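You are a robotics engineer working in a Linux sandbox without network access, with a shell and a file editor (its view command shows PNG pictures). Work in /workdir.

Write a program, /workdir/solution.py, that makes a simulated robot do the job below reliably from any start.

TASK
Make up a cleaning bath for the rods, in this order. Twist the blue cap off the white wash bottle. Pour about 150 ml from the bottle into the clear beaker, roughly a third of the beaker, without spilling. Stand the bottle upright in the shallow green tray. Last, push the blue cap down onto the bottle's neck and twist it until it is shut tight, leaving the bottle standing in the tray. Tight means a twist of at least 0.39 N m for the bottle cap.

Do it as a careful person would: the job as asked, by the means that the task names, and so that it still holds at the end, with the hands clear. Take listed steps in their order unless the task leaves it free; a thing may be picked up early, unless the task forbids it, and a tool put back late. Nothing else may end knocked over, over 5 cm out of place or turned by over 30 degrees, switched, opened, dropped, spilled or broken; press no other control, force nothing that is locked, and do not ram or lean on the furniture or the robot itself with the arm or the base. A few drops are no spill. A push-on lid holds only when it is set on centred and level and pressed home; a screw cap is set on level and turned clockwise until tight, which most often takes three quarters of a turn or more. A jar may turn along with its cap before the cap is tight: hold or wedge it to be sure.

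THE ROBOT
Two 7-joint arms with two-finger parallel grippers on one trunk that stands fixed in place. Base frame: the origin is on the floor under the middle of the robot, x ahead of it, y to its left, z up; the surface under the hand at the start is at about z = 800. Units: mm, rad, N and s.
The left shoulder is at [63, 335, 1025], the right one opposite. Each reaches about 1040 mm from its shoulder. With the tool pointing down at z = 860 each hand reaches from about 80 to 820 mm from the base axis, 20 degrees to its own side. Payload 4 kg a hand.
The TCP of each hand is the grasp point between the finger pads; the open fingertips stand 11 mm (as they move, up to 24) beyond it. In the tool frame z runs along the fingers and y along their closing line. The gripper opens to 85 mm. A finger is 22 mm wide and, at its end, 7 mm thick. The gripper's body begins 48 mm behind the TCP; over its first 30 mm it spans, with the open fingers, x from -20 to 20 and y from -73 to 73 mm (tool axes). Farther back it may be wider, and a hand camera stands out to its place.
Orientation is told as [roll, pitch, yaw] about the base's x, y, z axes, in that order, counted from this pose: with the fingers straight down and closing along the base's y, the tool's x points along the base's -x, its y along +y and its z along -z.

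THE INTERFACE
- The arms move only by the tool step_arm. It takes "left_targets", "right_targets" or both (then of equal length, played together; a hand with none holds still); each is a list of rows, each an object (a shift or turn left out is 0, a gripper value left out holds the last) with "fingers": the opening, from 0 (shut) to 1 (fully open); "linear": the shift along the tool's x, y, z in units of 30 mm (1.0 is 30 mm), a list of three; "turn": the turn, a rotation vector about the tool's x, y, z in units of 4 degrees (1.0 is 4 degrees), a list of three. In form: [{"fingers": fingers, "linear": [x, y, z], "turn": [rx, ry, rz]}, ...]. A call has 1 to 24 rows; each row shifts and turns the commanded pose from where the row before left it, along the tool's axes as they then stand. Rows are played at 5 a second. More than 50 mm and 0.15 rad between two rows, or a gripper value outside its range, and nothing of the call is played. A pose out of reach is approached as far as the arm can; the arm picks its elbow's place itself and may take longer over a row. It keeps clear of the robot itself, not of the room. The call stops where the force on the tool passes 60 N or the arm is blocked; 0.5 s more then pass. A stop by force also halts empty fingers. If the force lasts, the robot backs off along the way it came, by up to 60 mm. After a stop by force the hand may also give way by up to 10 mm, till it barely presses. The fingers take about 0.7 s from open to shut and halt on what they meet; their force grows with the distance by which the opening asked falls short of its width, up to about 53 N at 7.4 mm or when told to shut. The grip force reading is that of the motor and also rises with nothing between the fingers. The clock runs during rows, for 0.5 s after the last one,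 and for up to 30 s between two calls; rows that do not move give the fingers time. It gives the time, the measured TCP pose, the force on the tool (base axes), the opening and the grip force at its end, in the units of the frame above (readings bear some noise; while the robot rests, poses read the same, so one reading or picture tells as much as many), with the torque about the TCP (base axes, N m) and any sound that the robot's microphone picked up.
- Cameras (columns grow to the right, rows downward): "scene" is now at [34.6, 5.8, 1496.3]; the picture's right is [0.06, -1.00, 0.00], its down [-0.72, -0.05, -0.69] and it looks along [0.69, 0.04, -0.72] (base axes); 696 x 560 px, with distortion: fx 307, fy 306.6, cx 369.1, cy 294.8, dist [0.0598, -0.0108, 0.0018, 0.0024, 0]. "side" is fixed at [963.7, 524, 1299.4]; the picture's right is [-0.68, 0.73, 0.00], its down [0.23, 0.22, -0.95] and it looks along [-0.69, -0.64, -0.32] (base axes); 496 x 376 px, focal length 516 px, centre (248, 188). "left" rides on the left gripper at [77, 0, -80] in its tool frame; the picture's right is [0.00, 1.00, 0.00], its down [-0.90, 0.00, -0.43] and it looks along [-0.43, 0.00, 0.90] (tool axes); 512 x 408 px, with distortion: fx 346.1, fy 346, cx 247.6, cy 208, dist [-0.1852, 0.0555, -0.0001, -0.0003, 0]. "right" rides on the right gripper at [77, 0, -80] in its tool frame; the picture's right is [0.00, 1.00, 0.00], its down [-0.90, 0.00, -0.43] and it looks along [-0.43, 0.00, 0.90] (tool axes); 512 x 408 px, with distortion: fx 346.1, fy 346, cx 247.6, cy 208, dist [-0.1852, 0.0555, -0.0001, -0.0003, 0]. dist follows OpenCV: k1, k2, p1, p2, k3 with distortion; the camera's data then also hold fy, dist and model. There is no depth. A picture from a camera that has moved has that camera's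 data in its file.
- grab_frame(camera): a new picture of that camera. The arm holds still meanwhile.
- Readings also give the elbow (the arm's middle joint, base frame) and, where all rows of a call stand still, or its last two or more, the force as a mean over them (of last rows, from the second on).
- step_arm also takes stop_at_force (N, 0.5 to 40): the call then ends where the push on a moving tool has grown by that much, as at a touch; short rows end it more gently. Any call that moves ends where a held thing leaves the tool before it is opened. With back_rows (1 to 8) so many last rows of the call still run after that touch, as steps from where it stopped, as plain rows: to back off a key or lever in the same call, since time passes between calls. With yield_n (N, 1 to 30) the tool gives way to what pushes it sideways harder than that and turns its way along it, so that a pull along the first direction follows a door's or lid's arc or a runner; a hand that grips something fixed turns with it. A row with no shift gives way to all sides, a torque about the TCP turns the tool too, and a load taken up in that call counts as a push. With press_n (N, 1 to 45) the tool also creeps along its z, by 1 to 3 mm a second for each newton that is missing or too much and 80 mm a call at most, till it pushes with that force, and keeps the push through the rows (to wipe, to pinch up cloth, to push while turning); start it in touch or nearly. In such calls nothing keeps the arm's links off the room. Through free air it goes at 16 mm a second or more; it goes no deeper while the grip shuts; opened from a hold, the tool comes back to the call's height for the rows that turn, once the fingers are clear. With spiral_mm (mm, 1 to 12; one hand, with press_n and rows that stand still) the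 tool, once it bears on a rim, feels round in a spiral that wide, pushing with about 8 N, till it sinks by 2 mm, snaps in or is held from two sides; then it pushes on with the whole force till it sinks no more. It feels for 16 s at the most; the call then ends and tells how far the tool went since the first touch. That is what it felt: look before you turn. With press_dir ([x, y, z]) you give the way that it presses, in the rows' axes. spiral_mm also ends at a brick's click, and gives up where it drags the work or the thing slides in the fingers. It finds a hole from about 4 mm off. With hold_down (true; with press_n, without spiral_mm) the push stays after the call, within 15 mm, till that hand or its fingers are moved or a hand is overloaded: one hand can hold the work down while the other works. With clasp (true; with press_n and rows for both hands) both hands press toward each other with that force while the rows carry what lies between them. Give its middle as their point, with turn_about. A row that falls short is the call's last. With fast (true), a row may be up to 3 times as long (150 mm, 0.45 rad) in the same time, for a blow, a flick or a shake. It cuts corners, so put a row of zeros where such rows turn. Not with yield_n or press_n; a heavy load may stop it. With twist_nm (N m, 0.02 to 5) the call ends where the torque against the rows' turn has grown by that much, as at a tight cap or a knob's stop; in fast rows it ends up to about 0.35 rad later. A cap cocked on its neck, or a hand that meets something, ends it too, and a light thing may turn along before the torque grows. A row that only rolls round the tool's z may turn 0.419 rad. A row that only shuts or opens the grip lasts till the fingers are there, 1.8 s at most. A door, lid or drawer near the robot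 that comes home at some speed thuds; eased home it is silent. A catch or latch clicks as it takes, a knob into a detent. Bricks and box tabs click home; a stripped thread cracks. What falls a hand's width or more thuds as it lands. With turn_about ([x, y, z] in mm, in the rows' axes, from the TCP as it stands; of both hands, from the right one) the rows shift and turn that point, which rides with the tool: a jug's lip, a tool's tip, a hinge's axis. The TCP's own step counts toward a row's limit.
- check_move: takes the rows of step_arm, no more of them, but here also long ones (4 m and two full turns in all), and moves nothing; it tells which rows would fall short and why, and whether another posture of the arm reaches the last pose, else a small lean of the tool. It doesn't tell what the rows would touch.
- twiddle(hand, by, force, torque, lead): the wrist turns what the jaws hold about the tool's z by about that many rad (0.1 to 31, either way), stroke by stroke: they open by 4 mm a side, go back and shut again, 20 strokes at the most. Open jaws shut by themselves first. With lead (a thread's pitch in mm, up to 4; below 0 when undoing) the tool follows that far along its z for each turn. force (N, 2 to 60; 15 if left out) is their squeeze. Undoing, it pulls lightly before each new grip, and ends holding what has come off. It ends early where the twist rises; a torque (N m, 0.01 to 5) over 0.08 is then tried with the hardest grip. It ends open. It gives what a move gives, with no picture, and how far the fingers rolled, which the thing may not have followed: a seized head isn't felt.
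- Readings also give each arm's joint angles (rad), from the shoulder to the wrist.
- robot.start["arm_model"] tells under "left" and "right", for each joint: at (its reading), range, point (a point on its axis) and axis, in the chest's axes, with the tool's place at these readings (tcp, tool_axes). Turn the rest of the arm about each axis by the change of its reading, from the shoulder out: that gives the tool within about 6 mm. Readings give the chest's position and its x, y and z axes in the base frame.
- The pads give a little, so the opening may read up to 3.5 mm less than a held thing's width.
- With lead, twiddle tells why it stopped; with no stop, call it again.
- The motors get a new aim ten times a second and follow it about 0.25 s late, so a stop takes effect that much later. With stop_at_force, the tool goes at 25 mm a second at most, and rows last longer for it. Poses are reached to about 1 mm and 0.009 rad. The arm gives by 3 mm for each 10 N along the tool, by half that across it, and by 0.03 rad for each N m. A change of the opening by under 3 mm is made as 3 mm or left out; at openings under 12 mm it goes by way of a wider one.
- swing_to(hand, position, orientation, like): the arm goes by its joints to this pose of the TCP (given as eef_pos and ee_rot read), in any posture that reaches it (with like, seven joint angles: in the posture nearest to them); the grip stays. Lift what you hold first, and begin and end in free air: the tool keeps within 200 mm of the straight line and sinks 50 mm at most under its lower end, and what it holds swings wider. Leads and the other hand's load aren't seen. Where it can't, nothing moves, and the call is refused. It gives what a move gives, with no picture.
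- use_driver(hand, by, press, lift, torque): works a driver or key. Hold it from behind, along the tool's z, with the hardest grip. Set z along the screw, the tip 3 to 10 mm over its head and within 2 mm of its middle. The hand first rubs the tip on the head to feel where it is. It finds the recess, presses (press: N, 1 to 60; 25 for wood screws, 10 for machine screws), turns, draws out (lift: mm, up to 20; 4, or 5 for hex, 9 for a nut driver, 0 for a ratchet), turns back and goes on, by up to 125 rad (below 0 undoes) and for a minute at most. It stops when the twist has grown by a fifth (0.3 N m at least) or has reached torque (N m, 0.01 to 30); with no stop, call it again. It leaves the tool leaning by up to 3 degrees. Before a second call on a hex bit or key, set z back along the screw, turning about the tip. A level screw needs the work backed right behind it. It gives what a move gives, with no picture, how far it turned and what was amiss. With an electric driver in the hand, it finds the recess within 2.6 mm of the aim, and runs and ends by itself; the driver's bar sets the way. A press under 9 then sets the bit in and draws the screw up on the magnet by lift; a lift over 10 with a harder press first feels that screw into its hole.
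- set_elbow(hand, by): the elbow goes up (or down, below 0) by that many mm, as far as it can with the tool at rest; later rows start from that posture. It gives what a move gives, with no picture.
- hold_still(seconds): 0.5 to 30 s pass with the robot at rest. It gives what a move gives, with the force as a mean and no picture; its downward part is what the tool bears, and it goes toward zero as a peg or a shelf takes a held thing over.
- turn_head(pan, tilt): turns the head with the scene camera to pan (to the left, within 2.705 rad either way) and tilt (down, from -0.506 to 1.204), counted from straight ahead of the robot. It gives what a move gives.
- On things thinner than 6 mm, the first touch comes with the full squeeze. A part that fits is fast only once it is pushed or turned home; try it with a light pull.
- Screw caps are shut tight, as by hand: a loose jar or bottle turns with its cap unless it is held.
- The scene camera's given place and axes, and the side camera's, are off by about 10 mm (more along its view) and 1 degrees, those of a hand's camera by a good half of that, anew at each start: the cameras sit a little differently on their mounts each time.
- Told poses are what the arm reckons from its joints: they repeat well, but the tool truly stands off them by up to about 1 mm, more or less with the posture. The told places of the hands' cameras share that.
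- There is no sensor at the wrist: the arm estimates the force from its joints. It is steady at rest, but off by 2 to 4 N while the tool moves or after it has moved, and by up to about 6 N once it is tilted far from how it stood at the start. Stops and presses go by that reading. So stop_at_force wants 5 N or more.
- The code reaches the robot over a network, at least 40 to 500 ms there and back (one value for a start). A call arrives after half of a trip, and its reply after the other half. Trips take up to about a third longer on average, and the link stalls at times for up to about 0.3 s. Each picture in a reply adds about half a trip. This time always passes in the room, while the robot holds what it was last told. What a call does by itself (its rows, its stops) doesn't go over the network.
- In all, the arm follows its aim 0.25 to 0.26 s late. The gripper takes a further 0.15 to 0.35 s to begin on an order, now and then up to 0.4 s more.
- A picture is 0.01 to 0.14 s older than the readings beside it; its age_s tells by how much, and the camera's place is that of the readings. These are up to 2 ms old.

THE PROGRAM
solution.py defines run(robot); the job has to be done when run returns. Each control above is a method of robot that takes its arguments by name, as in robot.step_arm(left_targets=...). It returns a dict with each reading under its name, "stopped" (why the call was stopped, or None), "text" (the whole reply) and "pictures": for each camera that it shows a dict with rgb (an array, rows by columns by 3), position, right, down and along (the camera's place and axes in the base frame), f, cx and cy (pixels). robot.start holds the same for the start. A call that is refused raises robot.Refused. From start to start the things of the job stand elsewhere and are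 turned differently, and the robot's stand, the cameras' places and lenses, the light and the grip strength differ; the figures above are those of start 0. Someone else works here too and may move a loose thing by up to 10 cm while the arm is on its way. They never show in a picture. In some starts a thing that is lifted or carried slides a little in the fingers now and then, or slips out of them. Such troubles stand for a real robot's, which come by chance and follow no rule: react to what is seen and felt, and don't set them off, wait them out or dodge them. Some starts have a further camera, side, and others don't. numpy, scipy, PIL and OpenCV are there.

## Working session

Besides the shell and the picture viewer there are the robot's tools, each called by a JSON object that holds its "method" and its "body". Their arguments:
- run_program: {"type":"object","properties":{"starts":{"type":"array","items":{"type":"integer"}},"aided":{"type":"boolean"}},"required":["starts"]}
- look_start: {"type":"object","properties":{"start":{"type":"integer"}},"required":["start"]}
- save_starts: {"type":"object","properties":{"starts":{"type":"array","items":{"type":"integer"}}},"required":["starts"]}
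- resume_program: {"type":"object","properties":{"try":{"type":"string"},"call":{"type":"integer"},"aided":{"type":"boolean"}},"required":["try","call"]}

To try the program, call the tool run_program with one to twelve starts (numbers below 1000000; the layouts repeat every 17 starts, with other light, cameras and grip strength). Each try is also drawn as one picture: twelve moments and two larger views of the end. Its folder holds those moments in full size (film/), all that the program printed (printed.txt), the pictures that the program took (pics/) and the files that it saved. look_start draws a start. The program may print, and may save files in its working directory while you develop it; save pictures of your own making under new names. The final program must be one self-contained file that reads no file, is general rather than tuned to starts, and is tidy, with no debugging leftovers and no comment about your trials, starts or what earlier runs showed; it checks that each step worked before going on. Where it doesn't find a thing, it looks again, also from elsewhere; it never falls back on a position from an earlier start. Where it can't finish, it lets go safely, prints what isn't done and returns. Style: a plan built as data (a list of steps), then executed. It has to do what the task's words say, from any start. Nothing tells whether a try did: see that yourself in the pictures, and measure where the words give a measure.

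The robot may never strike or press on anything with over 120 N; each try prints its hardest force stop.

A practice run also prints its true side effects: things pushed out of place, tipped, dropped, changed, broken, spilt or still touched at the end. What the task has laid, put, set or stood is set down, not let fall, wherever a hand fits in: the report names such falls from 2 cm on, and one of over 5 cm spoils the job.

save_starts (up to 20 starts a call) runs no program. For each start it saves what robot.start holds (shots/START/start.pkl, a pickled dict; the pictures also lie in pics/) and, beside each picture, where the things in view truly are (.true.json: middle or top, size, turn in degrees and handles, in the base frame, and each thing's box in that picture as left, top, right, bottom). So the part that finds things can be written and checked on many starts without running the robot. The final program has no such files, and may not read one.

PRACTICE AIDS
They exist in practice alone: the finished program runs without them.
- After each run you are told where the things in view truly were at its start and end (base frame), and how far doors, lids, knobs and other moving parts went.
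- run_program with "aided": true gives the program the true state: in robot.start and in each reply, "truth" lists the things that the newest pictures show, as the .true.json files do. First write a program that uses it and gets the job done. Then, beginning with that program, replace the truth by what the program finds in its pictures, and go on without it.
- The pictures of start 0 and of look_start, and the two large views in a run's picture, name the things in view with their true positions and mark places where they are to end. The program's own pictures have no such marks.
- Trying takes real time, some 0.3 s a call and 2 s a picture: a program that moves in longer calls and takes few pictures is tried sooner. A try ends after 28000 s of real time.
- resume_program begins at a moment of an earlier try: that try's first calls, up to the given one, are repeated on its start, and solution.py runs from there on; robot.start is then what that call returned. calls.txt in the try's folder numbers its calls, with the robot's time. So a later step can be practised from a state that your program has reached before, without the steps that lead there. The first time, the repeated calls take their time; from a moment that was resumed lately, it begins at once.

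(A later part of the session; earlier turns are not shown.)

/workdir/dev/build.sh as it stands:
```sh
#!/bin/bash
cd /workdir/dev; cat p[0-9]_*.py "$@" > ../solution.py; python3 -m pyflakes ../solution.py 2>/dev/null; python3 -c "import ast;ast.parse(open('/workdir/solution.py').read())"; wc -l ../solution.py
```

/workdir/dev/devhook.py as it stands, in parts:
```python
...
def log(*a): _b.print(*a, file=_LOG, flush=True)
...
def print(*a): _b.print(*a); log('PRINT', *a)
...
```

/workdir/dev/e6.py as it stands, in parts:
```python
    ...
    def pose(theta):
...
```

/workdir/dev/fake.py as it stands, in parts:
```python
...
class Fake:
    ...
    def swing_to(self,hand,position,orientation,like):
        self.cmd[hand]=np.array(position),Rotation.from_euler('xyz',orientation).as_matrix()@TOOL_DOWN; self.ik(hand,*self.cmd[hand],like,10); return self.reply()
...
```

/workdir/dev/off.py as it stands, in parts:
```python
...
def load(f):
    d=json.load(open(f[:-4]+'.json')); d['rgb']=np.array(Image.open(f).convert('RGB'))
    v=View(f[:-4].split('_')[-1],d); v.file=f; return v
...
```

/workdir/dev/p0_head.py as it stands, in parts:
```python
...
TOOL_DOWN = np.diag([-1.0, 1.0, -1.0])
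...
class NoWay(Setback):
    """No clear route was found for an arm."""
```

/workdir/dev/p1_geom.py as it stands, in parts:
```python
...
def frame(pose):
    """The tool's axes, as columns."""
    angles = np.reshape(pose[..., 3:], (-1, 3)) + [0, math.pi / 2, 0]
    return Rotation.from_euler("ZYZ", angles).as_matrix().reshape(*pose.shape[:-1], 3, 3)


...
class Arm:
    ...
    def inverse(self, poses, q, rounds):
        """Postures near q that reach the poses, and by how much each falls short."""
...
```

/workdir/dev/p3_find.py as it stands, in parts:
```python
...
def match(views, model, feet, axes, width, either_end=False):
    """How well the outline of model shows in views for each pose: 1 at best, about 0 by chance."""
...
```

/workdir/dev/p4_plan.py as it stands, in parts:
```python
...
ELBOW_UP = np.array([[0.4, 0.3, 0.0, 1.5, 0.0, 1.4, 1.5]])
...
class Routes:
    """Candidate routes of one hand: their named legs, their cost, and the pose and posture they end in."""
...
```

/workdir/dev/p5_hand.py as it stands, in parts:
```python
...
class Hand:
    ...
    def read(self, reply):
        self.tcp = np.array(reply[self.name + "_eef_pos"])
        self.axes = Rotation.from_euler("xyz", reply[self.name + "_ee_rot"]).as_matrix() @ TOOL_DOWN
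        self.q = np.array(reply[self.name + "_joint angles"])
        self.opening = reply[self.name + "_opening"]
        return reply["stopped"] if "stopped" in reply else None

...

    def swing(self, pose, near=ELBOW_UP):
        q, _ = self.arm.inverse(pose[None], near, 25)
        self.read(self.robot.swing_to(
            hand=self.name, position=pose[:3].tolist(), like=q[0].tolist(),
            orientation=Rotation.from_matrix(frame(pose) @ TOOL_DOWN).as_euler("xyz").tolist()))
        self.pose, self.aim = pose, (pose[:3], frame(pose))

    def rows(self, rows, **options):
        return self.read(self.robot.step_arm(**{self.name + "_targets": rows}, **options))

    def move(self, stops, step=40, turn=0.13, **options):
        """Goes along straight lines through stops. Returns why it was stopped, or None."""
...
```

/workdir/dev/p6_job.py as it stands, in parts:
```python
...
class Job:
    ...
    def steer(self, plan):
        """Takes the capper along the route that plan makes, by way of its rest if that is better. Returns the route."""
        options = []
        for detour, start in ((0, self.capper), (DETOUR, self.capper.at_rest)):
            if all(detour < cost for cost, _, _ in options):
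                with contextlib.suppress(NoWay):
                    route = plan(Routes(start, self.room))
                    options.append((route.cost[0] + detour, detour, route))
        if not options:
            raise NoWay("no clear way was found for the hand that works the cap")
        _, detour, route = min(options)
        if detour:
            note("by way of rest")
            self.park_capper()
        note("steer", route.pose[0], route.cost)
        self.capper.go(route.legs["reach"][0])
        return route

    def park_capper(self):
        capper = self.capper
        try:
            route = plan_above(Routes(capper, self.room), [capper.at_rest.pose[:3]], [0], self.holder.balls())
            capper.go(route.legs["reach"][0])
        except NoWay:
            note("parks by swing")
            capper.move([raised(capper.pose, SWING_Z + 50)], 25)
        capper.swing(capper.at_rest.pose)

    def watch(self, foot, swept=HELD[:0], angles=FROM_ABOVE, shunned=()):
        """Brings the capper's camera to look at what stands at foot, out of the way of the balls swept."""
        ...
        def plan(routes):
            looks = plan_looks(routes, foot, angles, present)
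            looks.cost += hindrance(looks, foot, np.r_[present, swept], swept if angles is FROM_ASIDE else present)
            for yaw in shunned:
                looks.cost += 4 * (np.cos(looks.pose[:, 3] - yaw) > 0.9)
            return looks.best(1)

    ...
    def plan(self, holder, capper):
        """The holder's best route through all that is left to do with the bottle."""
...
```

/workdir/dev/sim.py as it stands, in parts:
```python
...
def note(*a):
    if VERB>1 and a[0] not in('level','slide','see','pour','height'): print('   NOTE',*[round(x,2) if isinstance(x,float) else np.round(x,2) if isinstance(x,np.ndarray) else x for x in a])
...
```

```bash
cd /workdir/dev; python3 - <<'E'
import glob,re,json,numpy as np
for f in sorted(glob.glob('../runs/02[3-6]*/log.txt')):
    Q={'l':[],'r':[]}
    for l in open(f):
        m=re.match(r'\s+([lr]) \[.* q(\[.*\])',l)
        if m: Q[m[1]].append(json.loads(m[2]))
    print(f.split('/')[2].ljust(18),*[f"{h}: q0 {np.min(q,0)[0]:.1f}..{np.max(q,0)[0]:.1f} q1min {np.min(q,0)[1]:.2f} q2 {np.min(q,0)[2]:.1f}..{np.max(q,0)[2]:.1f} |" for h,q in Q.items()], 'REFUSED' if 'REFUSED' in open(f).read() else '')
E
sed -n 168,174p ../runs/026_start50/calls.txt | cut -c1-250; python3 -c "
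import pickle;S=pickle.load(open('/workdir/runs/026_start50/start.pkl','rb'));print(S['arm_model']['right'])"
```

```text
023_start0         l: q0 -0.3..0.3 q1min 0.02 q2 -0.4..0.3 | r: q0 -0.2..0.7 q1min -0.86 q2 -0.9..0.6 | 
023_start41        l: q0 -0.1..1.3 q1min -0.39 q2 -0.9..1.1 | r: q0 -0.5..0.3 q1min 0.02 q2 -0.3..0.3 | 
023_start42        l: q0 -0.1..1.2 q1min -0.09 q2 -0.5..0.9 | r: q0 -0.3..0.3 q1min 0.02 q2 -0.5..0.3 | 
024_start43        l: q0 -0.9..0.8 q1min -0.58 q2 -2.4..0.7 | r: q0 -0.3..0.3 q1min 0.03 q2 -0.8..0.3 | 
024_start44        l: q0 -0.1..0.6 q1min 0.02 q2 0.1..0.4 | r: q0 -0.1..1.1 q1min -0.88 q2 -1.0..0.6 | 
024_start45        l: q0 -0.6..0.3 q1min 0.03 q2 -1.0..0.3 | r: q0 -0.2..0.7 q1min -0.70 q2 -1.1..0.7 | 
024_start46        l: q0 -0.1..0.6 q1min 0.02 q2 -0.0..0.5 | r: q0 -0.1..1.1 q1min -0.08 q2 -0.8..0.7 | 
024_start47        l: q0 -0.6..0.3 q1min 0.03 q2 -1.0..0.3 | r: q0 -1.2..0.7 q1min 0.03 q2 -2.7..0.7 | 
025_start45        l: q0 -0.6..0.3 q1min 0.03 q2 -1.0..0.3 | r: q0 -0.3..1.2 q1min -0.62 q2 -0.6..1.3 | 
025_start46        l: q0 -0.1..0.6 q1min 0.02 q2 -0.1..0.5 | r: q0 -0.4..0.8 q1min -0.17 q2 -0.6..0.6 | 
025_start48        l: q0 -0.2..0.4 q1min 0.02 q2 -0.2..0.3 | r: q0 -1.0..0.6 q1min -0.59 q2 -2.3..0.5 | 
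025_start49        l: q0 -0.7..0.3 q1min 0.03 q2 -1.0..0.3 | r: q0 -0.4..0.7 q1min -0.31 q2 -0.7..0.6 | 
025_start50        l: q0 -0.2..1.2 q1min 0.03 q2 -0.1..0.3 | r: q0 -0.3..0.9 q1min -0.23 q2 -0.6..0.6 | 
025_start53        l: q0 -0.1..1.0 q1min -0.38 q2 -1.5..0.6 | r: q0 -0.1..0.5 q1min 0.03 q2 -0.1..0.3 | 
025_start57        l: q0 -0.3..0.3 q1min 0.02 q2 -1.0..0.3 | r: q0 -0.5..0.7 q1min -0.76 q2 -1.1..0.5 | 
026_start123457    l: q0 -0.1..1.3 q1min 0.03 q2 -0.2..0.4 | r: q0 -0.3..0.8 q1min -0.52 q2 -0.8..0.9 | 
026_start262144    l: q0 -0.2..1.0 q1min -0.94 q2 -1.6..0.6 | r: q0 -0.1..1.0 q1min 0.03 q2 -0.2..0.7 | 
026_start40404     l: q0 -0.1..0.8 q1min 0.02 q2 0.1..0.5 | r: q0 -0.4..0.7 q1min -0.18 q2 -0.6..0.6 | 
026_start46        l: q0 -0.1..0.8 q1min 0.02 q2 -0.1..0.5 | r: q0 -0.4..0.6 q1min -0.18 q2 -0.6..0.6 | 
026_start50        l: q0 -0.1..1.4 q1min 0.03 q2 -0.3..0.3 | r: q0 -0.4..2.7 q1min -0.82 q2 -0.9..2.4 | REFUSED
026_start5555      l: q0 -0.5..0.3 q1min 0.03 q2 -1.0..0.3 | r: q0 -0.4..1.1 q1min -0.59 q2 -1.4..0.7 | 
026_start777001    l: q0 -0.1..1.2 q1min 0.03 q2 -0.6..0.3 | r: q0 -0.6..1.7 q1min -0.65 q2 -1.4..1.7 | 
026_start911223    l: q0 -0.1..2.7 q1min -0.93 q2 -0.8..2.0 | r: q0 -0.7..0.5 q1min 0.01 q2 -0.6..0.5 | 
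168 351.5 s step_arm
169 353.6 s step_arm
170 357.3 s step_arm
171 366.8 s step_arm
172 368.5 s step_arm
173 370.8 s step_arm
174 372.7 s step_arm
{'at': [0.51505, 0.03508, -0.01693, 1.34181, -0.00017, 1.7668, 2.61154], 'range': [[-3.05433, 3.05433], [-2.19911, 2.19911], [-3.05433, 3.05433], [0.03491, 2.53073], [-3.05433, 3.05433], [-2.04204, 2.04204], [-3.05433, 3.05433]], 'point': [[60.0, -330.0, -128.4], [62.6, -334.7, 0.0], [72.2, -336.6, 210.3], [75.4, -327.5, 420.5], [248.4, -218.2, 460.7], [337.9, -165.4, 481.1], [337.5, -165.3, 313.7]], 'axis': [[0.0, 0.0, 1.0], [-0.4926, 0.8703, 0.0], [-0.0305, -0.0172, -0.9994], [-0.5073, 0.8618, 0.0006], [-0.8457, -0.4977, -0.1928], [-0.5073, 0.8618, 0.0007], [0.002, 0.0003, 1.0]], 'slides': [False, False, False, False, False, False, False], 'tcp': [337.2, -165.3, 171.6], 'tool_axes': [[-1.0, -0.002, 0.002], [-0.002, 1.0, -0.0003], [-0.002, -0.0003, -1.0]]}
```

```bash
cd /workdir; cat > solution.py <<'E'
import numpy as np
def run(robot):
    def sw(tag, **kw):
        try:
            r=robot.swing_to(hand='right', **kw); print(tag,'OK',r['time_s'],r['right_eef_pos'],r['right_ee_rot'],np.round(r['right_joint angles'],2).tolist(),r['stopped']); return True
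        except robot.Refused as e: print(tag,'REFUSED',e); return False
    print(robot.start['right_eef_pos'],robot.start['right_ee_rot'],robot.start['right_joint angles'])
    p=[455.8,-328.2,1171.6]
    sw('same pose, unflipped',position=p,orientation=[0,0,0.785],like=[-0.71,0.27,-0.94,1.25,0.22,1.73,-2.53])
    sw('same pose, elbow up',position=p,orientation=[0,0,0.785],like=[-0.37,0.24,-0.52,1.22,0.12,1.71,-2.47])
    sw('same pose, q1=0',position=p,orientation=[0,0,0.785],like=[0,0.2,0,1.22,0.0,1.71,-2.47])
    sw('other yaw',position=p,orientation=[0,0,3.1],like=[0,0.2,0,1.22,0.0,1.71,0])
    sw('rest',position=[456,-328,1110],orientation=[0,0.14,-0.17],like=[-0.37,0.24,-0.52,1.22,0.12,1.71,2.5])
    sw('rest no like',position=[456,-328,1110],orientation=[0,0.14,-0.17])
    try:
        r=robot.set_elbow(hand='right',by=-50); print(np.round(r['right_joint angles'],2).tolist(), r['text'][:200])
    except robot.Refused as e: print('REFUSED',e)
E
grep -n "swing_to" runs/026_start50/log.txt -A1 | sed -n 19,30p | cut -c1-260
```

```text
23-      r [456.3, -327.6, 1110.3] [0.0, 0.141, 2.969] F[1.2, 0.0, 0.2] Tz0.05 o85.1 g0.0 q[0.3, 0.09, 0.31, 1.57, -0.0, 1.35, -0.17]
--
33:19 swing_to 73.4 {'hand': 'left', 'position': [661.02, -98.64, 1110.0], 'like': [0.98, 0.63, 0.1, 1.35, 1.28, 0.8, 1.42], 'orientation': [0.0, -1.13, 0.0]}    
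34-      l [660.8, -98.9, 1110.8] [-0.005, -1.135, 0.004] F[-2.5, -2.0, -1.2] Tz0.29 o85.1 g0.1 q[0.98, 0.62, 0.09, 1.35, 1.29, 0.8, 1.42]
--
154:76 swing_to 205.0 {'hand': 'right', 'position': [456.0, -328.0, 1110.0], 'like': [0.35, 0.09, 0.36, 1.57, -0.01, 1.35, -0.16], 'orientation': [0.0, 0.14, 2.97]}    
155-      r [456.1, -327.4, 1109.9] [0.0, 0.138, 2.969] F[0.9, 2.2, 0.9] Tz-0.03 o60.1 g0.0 q[0.28, 0.09, 0.29, 1.57, -0.0, 1.35, -0.17]
--
361:171 swing_to REFUSED it found no way there; nothing moved
362-PRINT Setback in 'push the cap onto the neck': it found no way there; nothing moved
--
364:172 swing_to REFUSED it found no way there; nothing moved
```

{"method": "resume_program", "body": {"try": "026_start50", "call": 170, "aided": true}}

```text
start 50: the program ran to its end; ended at 363 s after 7 calls; force stops 0; side effects: wash bottle is still touched; wash bottle/cap is still touched; picture: runs/027_start50/film.png
truly, at the start (base frame, mm): tool wash bottle middle [728.0, -99.0, 894.0], turned 175.0 degrees; cleaning beaker middle [626.0, 108.0, 855.0], turned -48.0 degrees; green rod tray top [530.0, -162.0, 804.0], turned -162.0 degrees; oil felt tin middle [456.0, 130.0, 808.0], turned 180.0 degrees; felt oiling block middle [466.0, 250.0, 812.0], turned -165.0 degrees; bench brush middle [517.0, 347.0, 822.0], turned -160.0 degrees; rubber stamp middle [300.0, 400.0, 839.0], turned -100.0 degrees; carbide rod blank middle [335.0, -426.0, 894.0], turned 180.0 degrees; carbide rod blank middle [419.0, -426.0, 894.0], turned 180.0 degrees; bottle cap middle [728.0, -99.0, 983.0], turned 175.0 degrees; carbide rod blank middle [335.0, -468.0, 894.0], turned -110.0 degrees; green rod tray middle [530.0, -162.0, 808.0], turned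 -162.0 degrees; wiping cloth middle [708.0, 291.0, 801.0], its own corners [[784.0, 386.0, 802.0], [619.0, 368.0, 801.0], [634.0, 202.0, 801.0], [800.0, 220.0, 801.0]], 100% lying open
truly, at the end (base frame, mm): tool wash bottle middle [534.0, -162.0, 903.0], turned 160.0 degrees; cleaning beaker middle [626.0, 108.0, 855.0], turned -48.0 degrees; green rod tray top [530.0, -162.0, 804.0], turned -162.0 degrees; bottle cap middle [455.0, -330.0, 1155.0], turned 42.0 degrees; green rod tray middle [530.0, -162.0, 808.0], turned -162.0 degrees; steel setting block middle [682.0, -282.0, 811.0], turned 180.0 degrees; carbide rod blank middle [419.0, -426.0, 894.0], turned 180.0 degrees; oil felt tin middle [456.0, 130.0, 808.0], turned 180.0 degrees; carbide rod blank middle [335.0, -426.0, 894.0], turned 180.0 degrees; carbide rod blank middle [335.0, -468.0, 894.0], turned -110.0 degrees; aluminium rod pallet middle [382.0, -468.0, 833.0], turned 180.0 degrees; carbide rod blank middle [335.0, -510.0, 894.0], turned -40.0 degrees; station power selector middle [838.0, 100.0, 895.0], turned to 60.0 degrees (shut 0.0, open 60.0); demagnetiser lid middle [936.0, -177.0, 874.0], turned to -0.0 degrees (shut 0.0, open 105.0); ruby tipped master pin middle [275.0, -500.0, 852.0], turned 180.0 degrees; reset button middle [890.0, 55.0, 882.0], slid to -0.0 (shut 0.0, open 4.0)
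truly, parts that move: station power selector turns from 0 (shut) to 60 (open) degrees: 60 at the start, 60 to 60 on the way, 60 at the end; ink pad lid turns from 0 (shut) to 180 (open) degrees: 180 at the start, 180 to 180 on the way, 180 at the end; reset button slides from 0 (shut) to 4 (open) mm: -0 at the start, -0 to -0 on the way, -0 at the end; demagnetiser lid turns from 0 (shut) to 105 (open) degrees: -0 at the start, -0 to -0 on the way, -0 at the end; demag button slides from 0 (shut) to 4 (open) mm: -0 at the start, -0 to -0 on the way, -0 at the end; stop button slides from 0 (shut) to 4 (open) mm: -0 at the start, -0 to -0 on the way, -0 at the end; blow button slides from 0 (shut) to 4 (open) mm: -0 at the start, -0 to -0 on the way, -0 at the end; station emergency stop slides from 0 (shut) to 6 (open) mm: 0 at the start, 0 to 0 on the way, 0 at the end
[455.7, -327.9, 1171.9] [0.003, 0.002, 0.785] [2.429, -0.272, 2.201, 1.25, 0.222, 1.73, -2.532]
same pose, unflipped REFUSED it found no way there; nothing moved
same pose, elbow up REFUSED it found no way there; nothing moved
same pose, q1=0 REFUSED it found no way there; nothing moved
other yaw REFUSED it found no way there; nothing moved
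rest REFUSED it found no way there; nothing moved
rest no like REFUSED it found no way there; nothing moved
[2.26, -0.56, 1.5, 1.25, 0.59, 1.88, -2.92] time_s: 362.6
left_eef_pos: [534.5, -162.5, 904.5]
left_ee_rot: [0.002, -1.135, -0.26]
left_contact_force: [-0.7, -2.4, -0.6]
left_torque: [0.2, -0.3, 0.46]
left_opening: 72.8
left_finger_force: 65.2
```

```bash
cd /workdir; grep -h -A1 "swing_to [0-9]" runs/0[12]*/log.txt | grep -o " o[0-9]*\.[0-9] g[0-9.]*" | awk '{print int(substr($1,2)/5)*5, ($2=="g0.0"||$2=="g0.1"||$2=="g0.2")?"empty":"grip"}' | sort | uniq -c; cat > solution.py <<'E'
import numpy as np
def run(robot):
    def sw(tag, **kw):
        try:
            r=robot.swing_to(hand='right', **kw); print(tag,'OK',r['time_s'],r['right_eef_pos'],r['right_ee_rot'],np.round(r['right_joint angles'],2).tolist(),r['stopped']); return True
        except robot.Refused as e: print(tag,'REFUSED',e); return False
    print(robot.start['right_elbow'],robot.start['left_elbow'],robot.start['left_joint angles'])
    q=robot.start['right_joint angles']
    sw('near, like now',position=[470,-328,1171],orientation=[0,0,0.785],like=q)
    sw('turn, like now',position=[470,-328,1171],orientation=[0,0,1.5],like=q)
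    sw('rest like flipped',position=[456,-328,1110],orientation=[0,0.14,2.97],like=[2.5,-0.2,2.5,1.57,0,1.35,-0.17])
    sw('rest',position=[456,-328,1110],orientation=[0,0.14,2.97],like=[0.35,0.09,0.36,1.57,-0.01,1.35,-0.16])
    sw('rest no like',position=[456,-328,1110],orientation=[0,0.14,2.97])
    sw('rest half',position=[456,-328,1110],orientation=[0,0.14,2.97],like=[1.5,0,1.5,1.57,-0.01,1.35,-0.16])
    sw('rest',position=[456,-328,1110],orientation=[0,0.14,2.97],like=[0.35,0.09,0.36,1.57,-0.01,1.35,-0.16])
E
```

```text
      3 55 empty
      9 60 empty
    382 85 empty
      2 85 grip
```

{"method": "resume_program", "body": {"try": "026_start50", "call": 170, "aided": true}}

```text
start 50: the program ran to its end; ended at 371 s after 7 calls; force stops 0; side effects: wash bottle is still touched; wash bottle/cap is still touched; picture: runs/028_start50/film.png
truly, at the start (base frame, mm): tool wash bottle middle [728.0, -99.0, 894.0], turned 175.0 degrees; cleaning beaker middle [626.0, 108.0, 855.0], turned -48.0 degrees; green rod tray top [530.0, -162.0, 804.0], turned -162.0 degrees; oil felt tin middle [456.0, 130.0, 808.0], turned 180.0 degrees; felt oiling block middle [466.0, 250.0, 812.0], turned -165.0 degrees; bench brush middle [517.0, 347.0, 822.0], turned -160.0 degrees; rubber stamp middle [300.0, 400.0, 839.0], turned -100.0 degrees; carbide rod blank middle [335.0, -426.0, 894.0], turned 180.0 degrees; carbide rod blank middle [419.0, -426.0, 894.0], turned 180.0 degrees; bottle cap middle [728.0, -99.0, 983.0], turned 175.0 degrees; carbide rod blank middle [335.0, -468.0, 894.0], turned -110.0 degrees; green rod tray middle [530.0, -162.0, 808.0], turned -162.0 degrees; wiping cloth middle [708.0, 291.0, 801.0], its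 own corners [[784.0, 386.0, 802.0], [619.0, 368.0, 801.0], [634.0, 202.0, 801.0], [800.0, 220.0, 801.0]], 100% lying open
truly, at the end (base frame, mm): tool wash bottle middle [534.0, -162.0, 903.0], turned 160.0 degrees; cleaning beaker middle [626.0, 108.0, 855.0], turned -48.0 degrees; green rod tray top [530.0, -162.0, 804.0], turned -162.0 degrees; bottle cap middle [461.0, -329.0, 1095.0], turned 167.0 degrees; green rod tray middle [530.0, -162.0, 808.0], turned -162.0 degrees; steel setting block middle [682.0, -282.0, 811.0], turned 180.0 degrees; carbide rod blank middle [419.0, -426.0, 894.0], turned 180.0 degrees; carbide rod blank middle [335.0, -426.0, 894.0], turned 180.0 degrees; carbide rod blank middle [335.0, -468.0, 894.0], turned -110.0 degrees; carbide rod blank middle [335.0, -510.0, 894.0], turned -40.0 degrees; aluminium rod pallet middle [382.0, -468.0, 833.0], turned 180.0 degrees; oil felt tin middle [456.0, 130.0, 808.0], turned 180.0 degrees; ruby tipped master pin middle [275.0, -500.0, 852.0], turned 180.0 degrees; master pin stand middle [275.0, -500.0, 820.0], turned 180.0 degrees; station power selector middle [838.0, 100.0, 895.0], turned to 60.0 degrees (shut 0.0, open 60.0); demagnetiser lid middle [936.0, -177.0, 874.0], turned to -0.0 degrees (shut 0.0, open 105.0)
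truly, parts that move: station power selector turns from 0 (shut) to 60 (open) degrees: 60 at the start, 60 to 60 on the way, 60 at the end; demagnetiser lid turns from 0 (shut) to 105 (open) degrees: -0 at the start, -0 to -0 on the way, -0 at the end; reset button slides from 0 (shut) to 4 (open) mm: -0 at the start, -0 to -0 on the way, -0 at the end
[152.1, -389.0, 1431.2] [174.8, 39.9, 1307.0] [1.21, 0.833, 0.136, 1.791, 1.965, 0.768, 0.482]
near, like now OK 358.7 [470.1, -328.0, 1170.7] [0.003, 0.002, 0.785] [2.44, -0.34, 2.14, 1.21, 0.28, 1.75, -2.58] None
turn, like now OK 361.6 [470.3, -327.9, 1170.4] [0.004, 0.0, 1.499] [2.35, -0.4, 1.92, 1.21, 0.38, 1.78, -1.97] None
rest like flipped OK 367.8 [456.6, -327.8, 1110.1] [-0.002, 0.136, 2.969] [2.37, -0.12, 2.3, 1.58, 0.12, 1.35, -0.25] None
rest REFUSED it found no way there; nothing moved
rest no like OK 369.8 [456.5, -327.9, 1110.1] [-0.002, 0.136, 2.969] [2.32, -0.12, 2.25, 1.58, 0.13, 1.35, -0.26] None
rest half REFUSED it found no way there; nothing moved
rest REFUSED it found no way there; nothing moved
```

```bash
cd /workdir/dev; python3 - <<'E'
s=open('p5_hand.py').read()
old=s[s.index('    def swing('):s.index('    def rows(')]
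new='''    def swing(self, pose, near=ELBOW_UP):
        """Goes by the joints to pose, in a posture like near or, if there is no way to that, like the present one."""
        angles = Rotation.from_matrix(frame(pose) @ TOOL_DOWN).as_euler("xyz").tolist()
        for like in self.arm.inverse(np.array([pose, pose]), np.r_[near, [[*self.q[:6], 0]]], 25)[0]:
            with contextlib.suppress(self.robot.Refused):
                self.read(self.robot.swing_to(hand=self.name, position=pose[:3].tolist(), orientation=angles, like=like.tolist()))
                self.pose, self.aim = pose, (pose[:3], frame(pose))
                return
        raise NoWay(f"the {self.name} arm found no way to swing")

'''
s=s.replace(old,new); open('p5_hand.py','w').write(s)
s=open('p6_job.py').read()
s=s.replace('''            self.park_capper()
        note("steer"''','''            self.park_capper()
            route = plan(Routes(self.capper, self.room))
        note("steer"''')
s=s.replace('''        capper.swing(capper.at_rest.pose)

    def watch''','''        with contextlib.suppress(NoWay):
            capper.swing(capper.at_rest.pose)

    def watch''')
open('p6_job.py','w').write(s)
E
./build.sh devhook.py; (time python3 sim.py all 0) 2>&1 | tail -25
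```

```text
1657 ../solution.py
0 0 ok 13s arms-6 beaker13 bottle-4 sight1.00 
1 0 ok 18s arms-5 beaker13 bottle-4 sight1.00 
2 0 ok 16s arms-6 beaker13 bottle-4 sight1.00 
3 0 ok 14s arms-6 beaker13 bottle-4 sight1.00 
5 0 ok 14s arms-5 beaker13 bottle-4 sight1.00 
4 0 ok 19s arms-6 beaker13 bottle-4 sight1.00 
7 0 ok 13s arms-5 beaker13 bottle-4 sight1.00 
6 0 ok 16s arms-6 beaker13 bottle-4 sight1.00 
8 0 ok 8s arms-7 beaker13 bottle-4 sight1.00 
9 0 ok 12s arms-5 beaker13 bottle-4 sight1.00 
10 0 ok 13s arms-6 beaker13 bottle-4 sight1.00 
11 0 ok 21s arms-6 beaker13 bottle-4 sight1.00 
12 0 ok 13s arms-6 beaker13 bottle-4 sight1.00 
14 0 ok 10s arms-6 beaker13 bottle-4 sight1.00 
13 0 ok 14s arms-6 beaker13 bottle-4 sight1.00 
15 0 ok 9s arms-6 beaker13 bottle-4 sight1.00 
16 0 ok 12s arms-7 beaker13 bottle-4 sight1.00 

real	2m2.011s
user	3m54.017s
sys	0m0.733s
```

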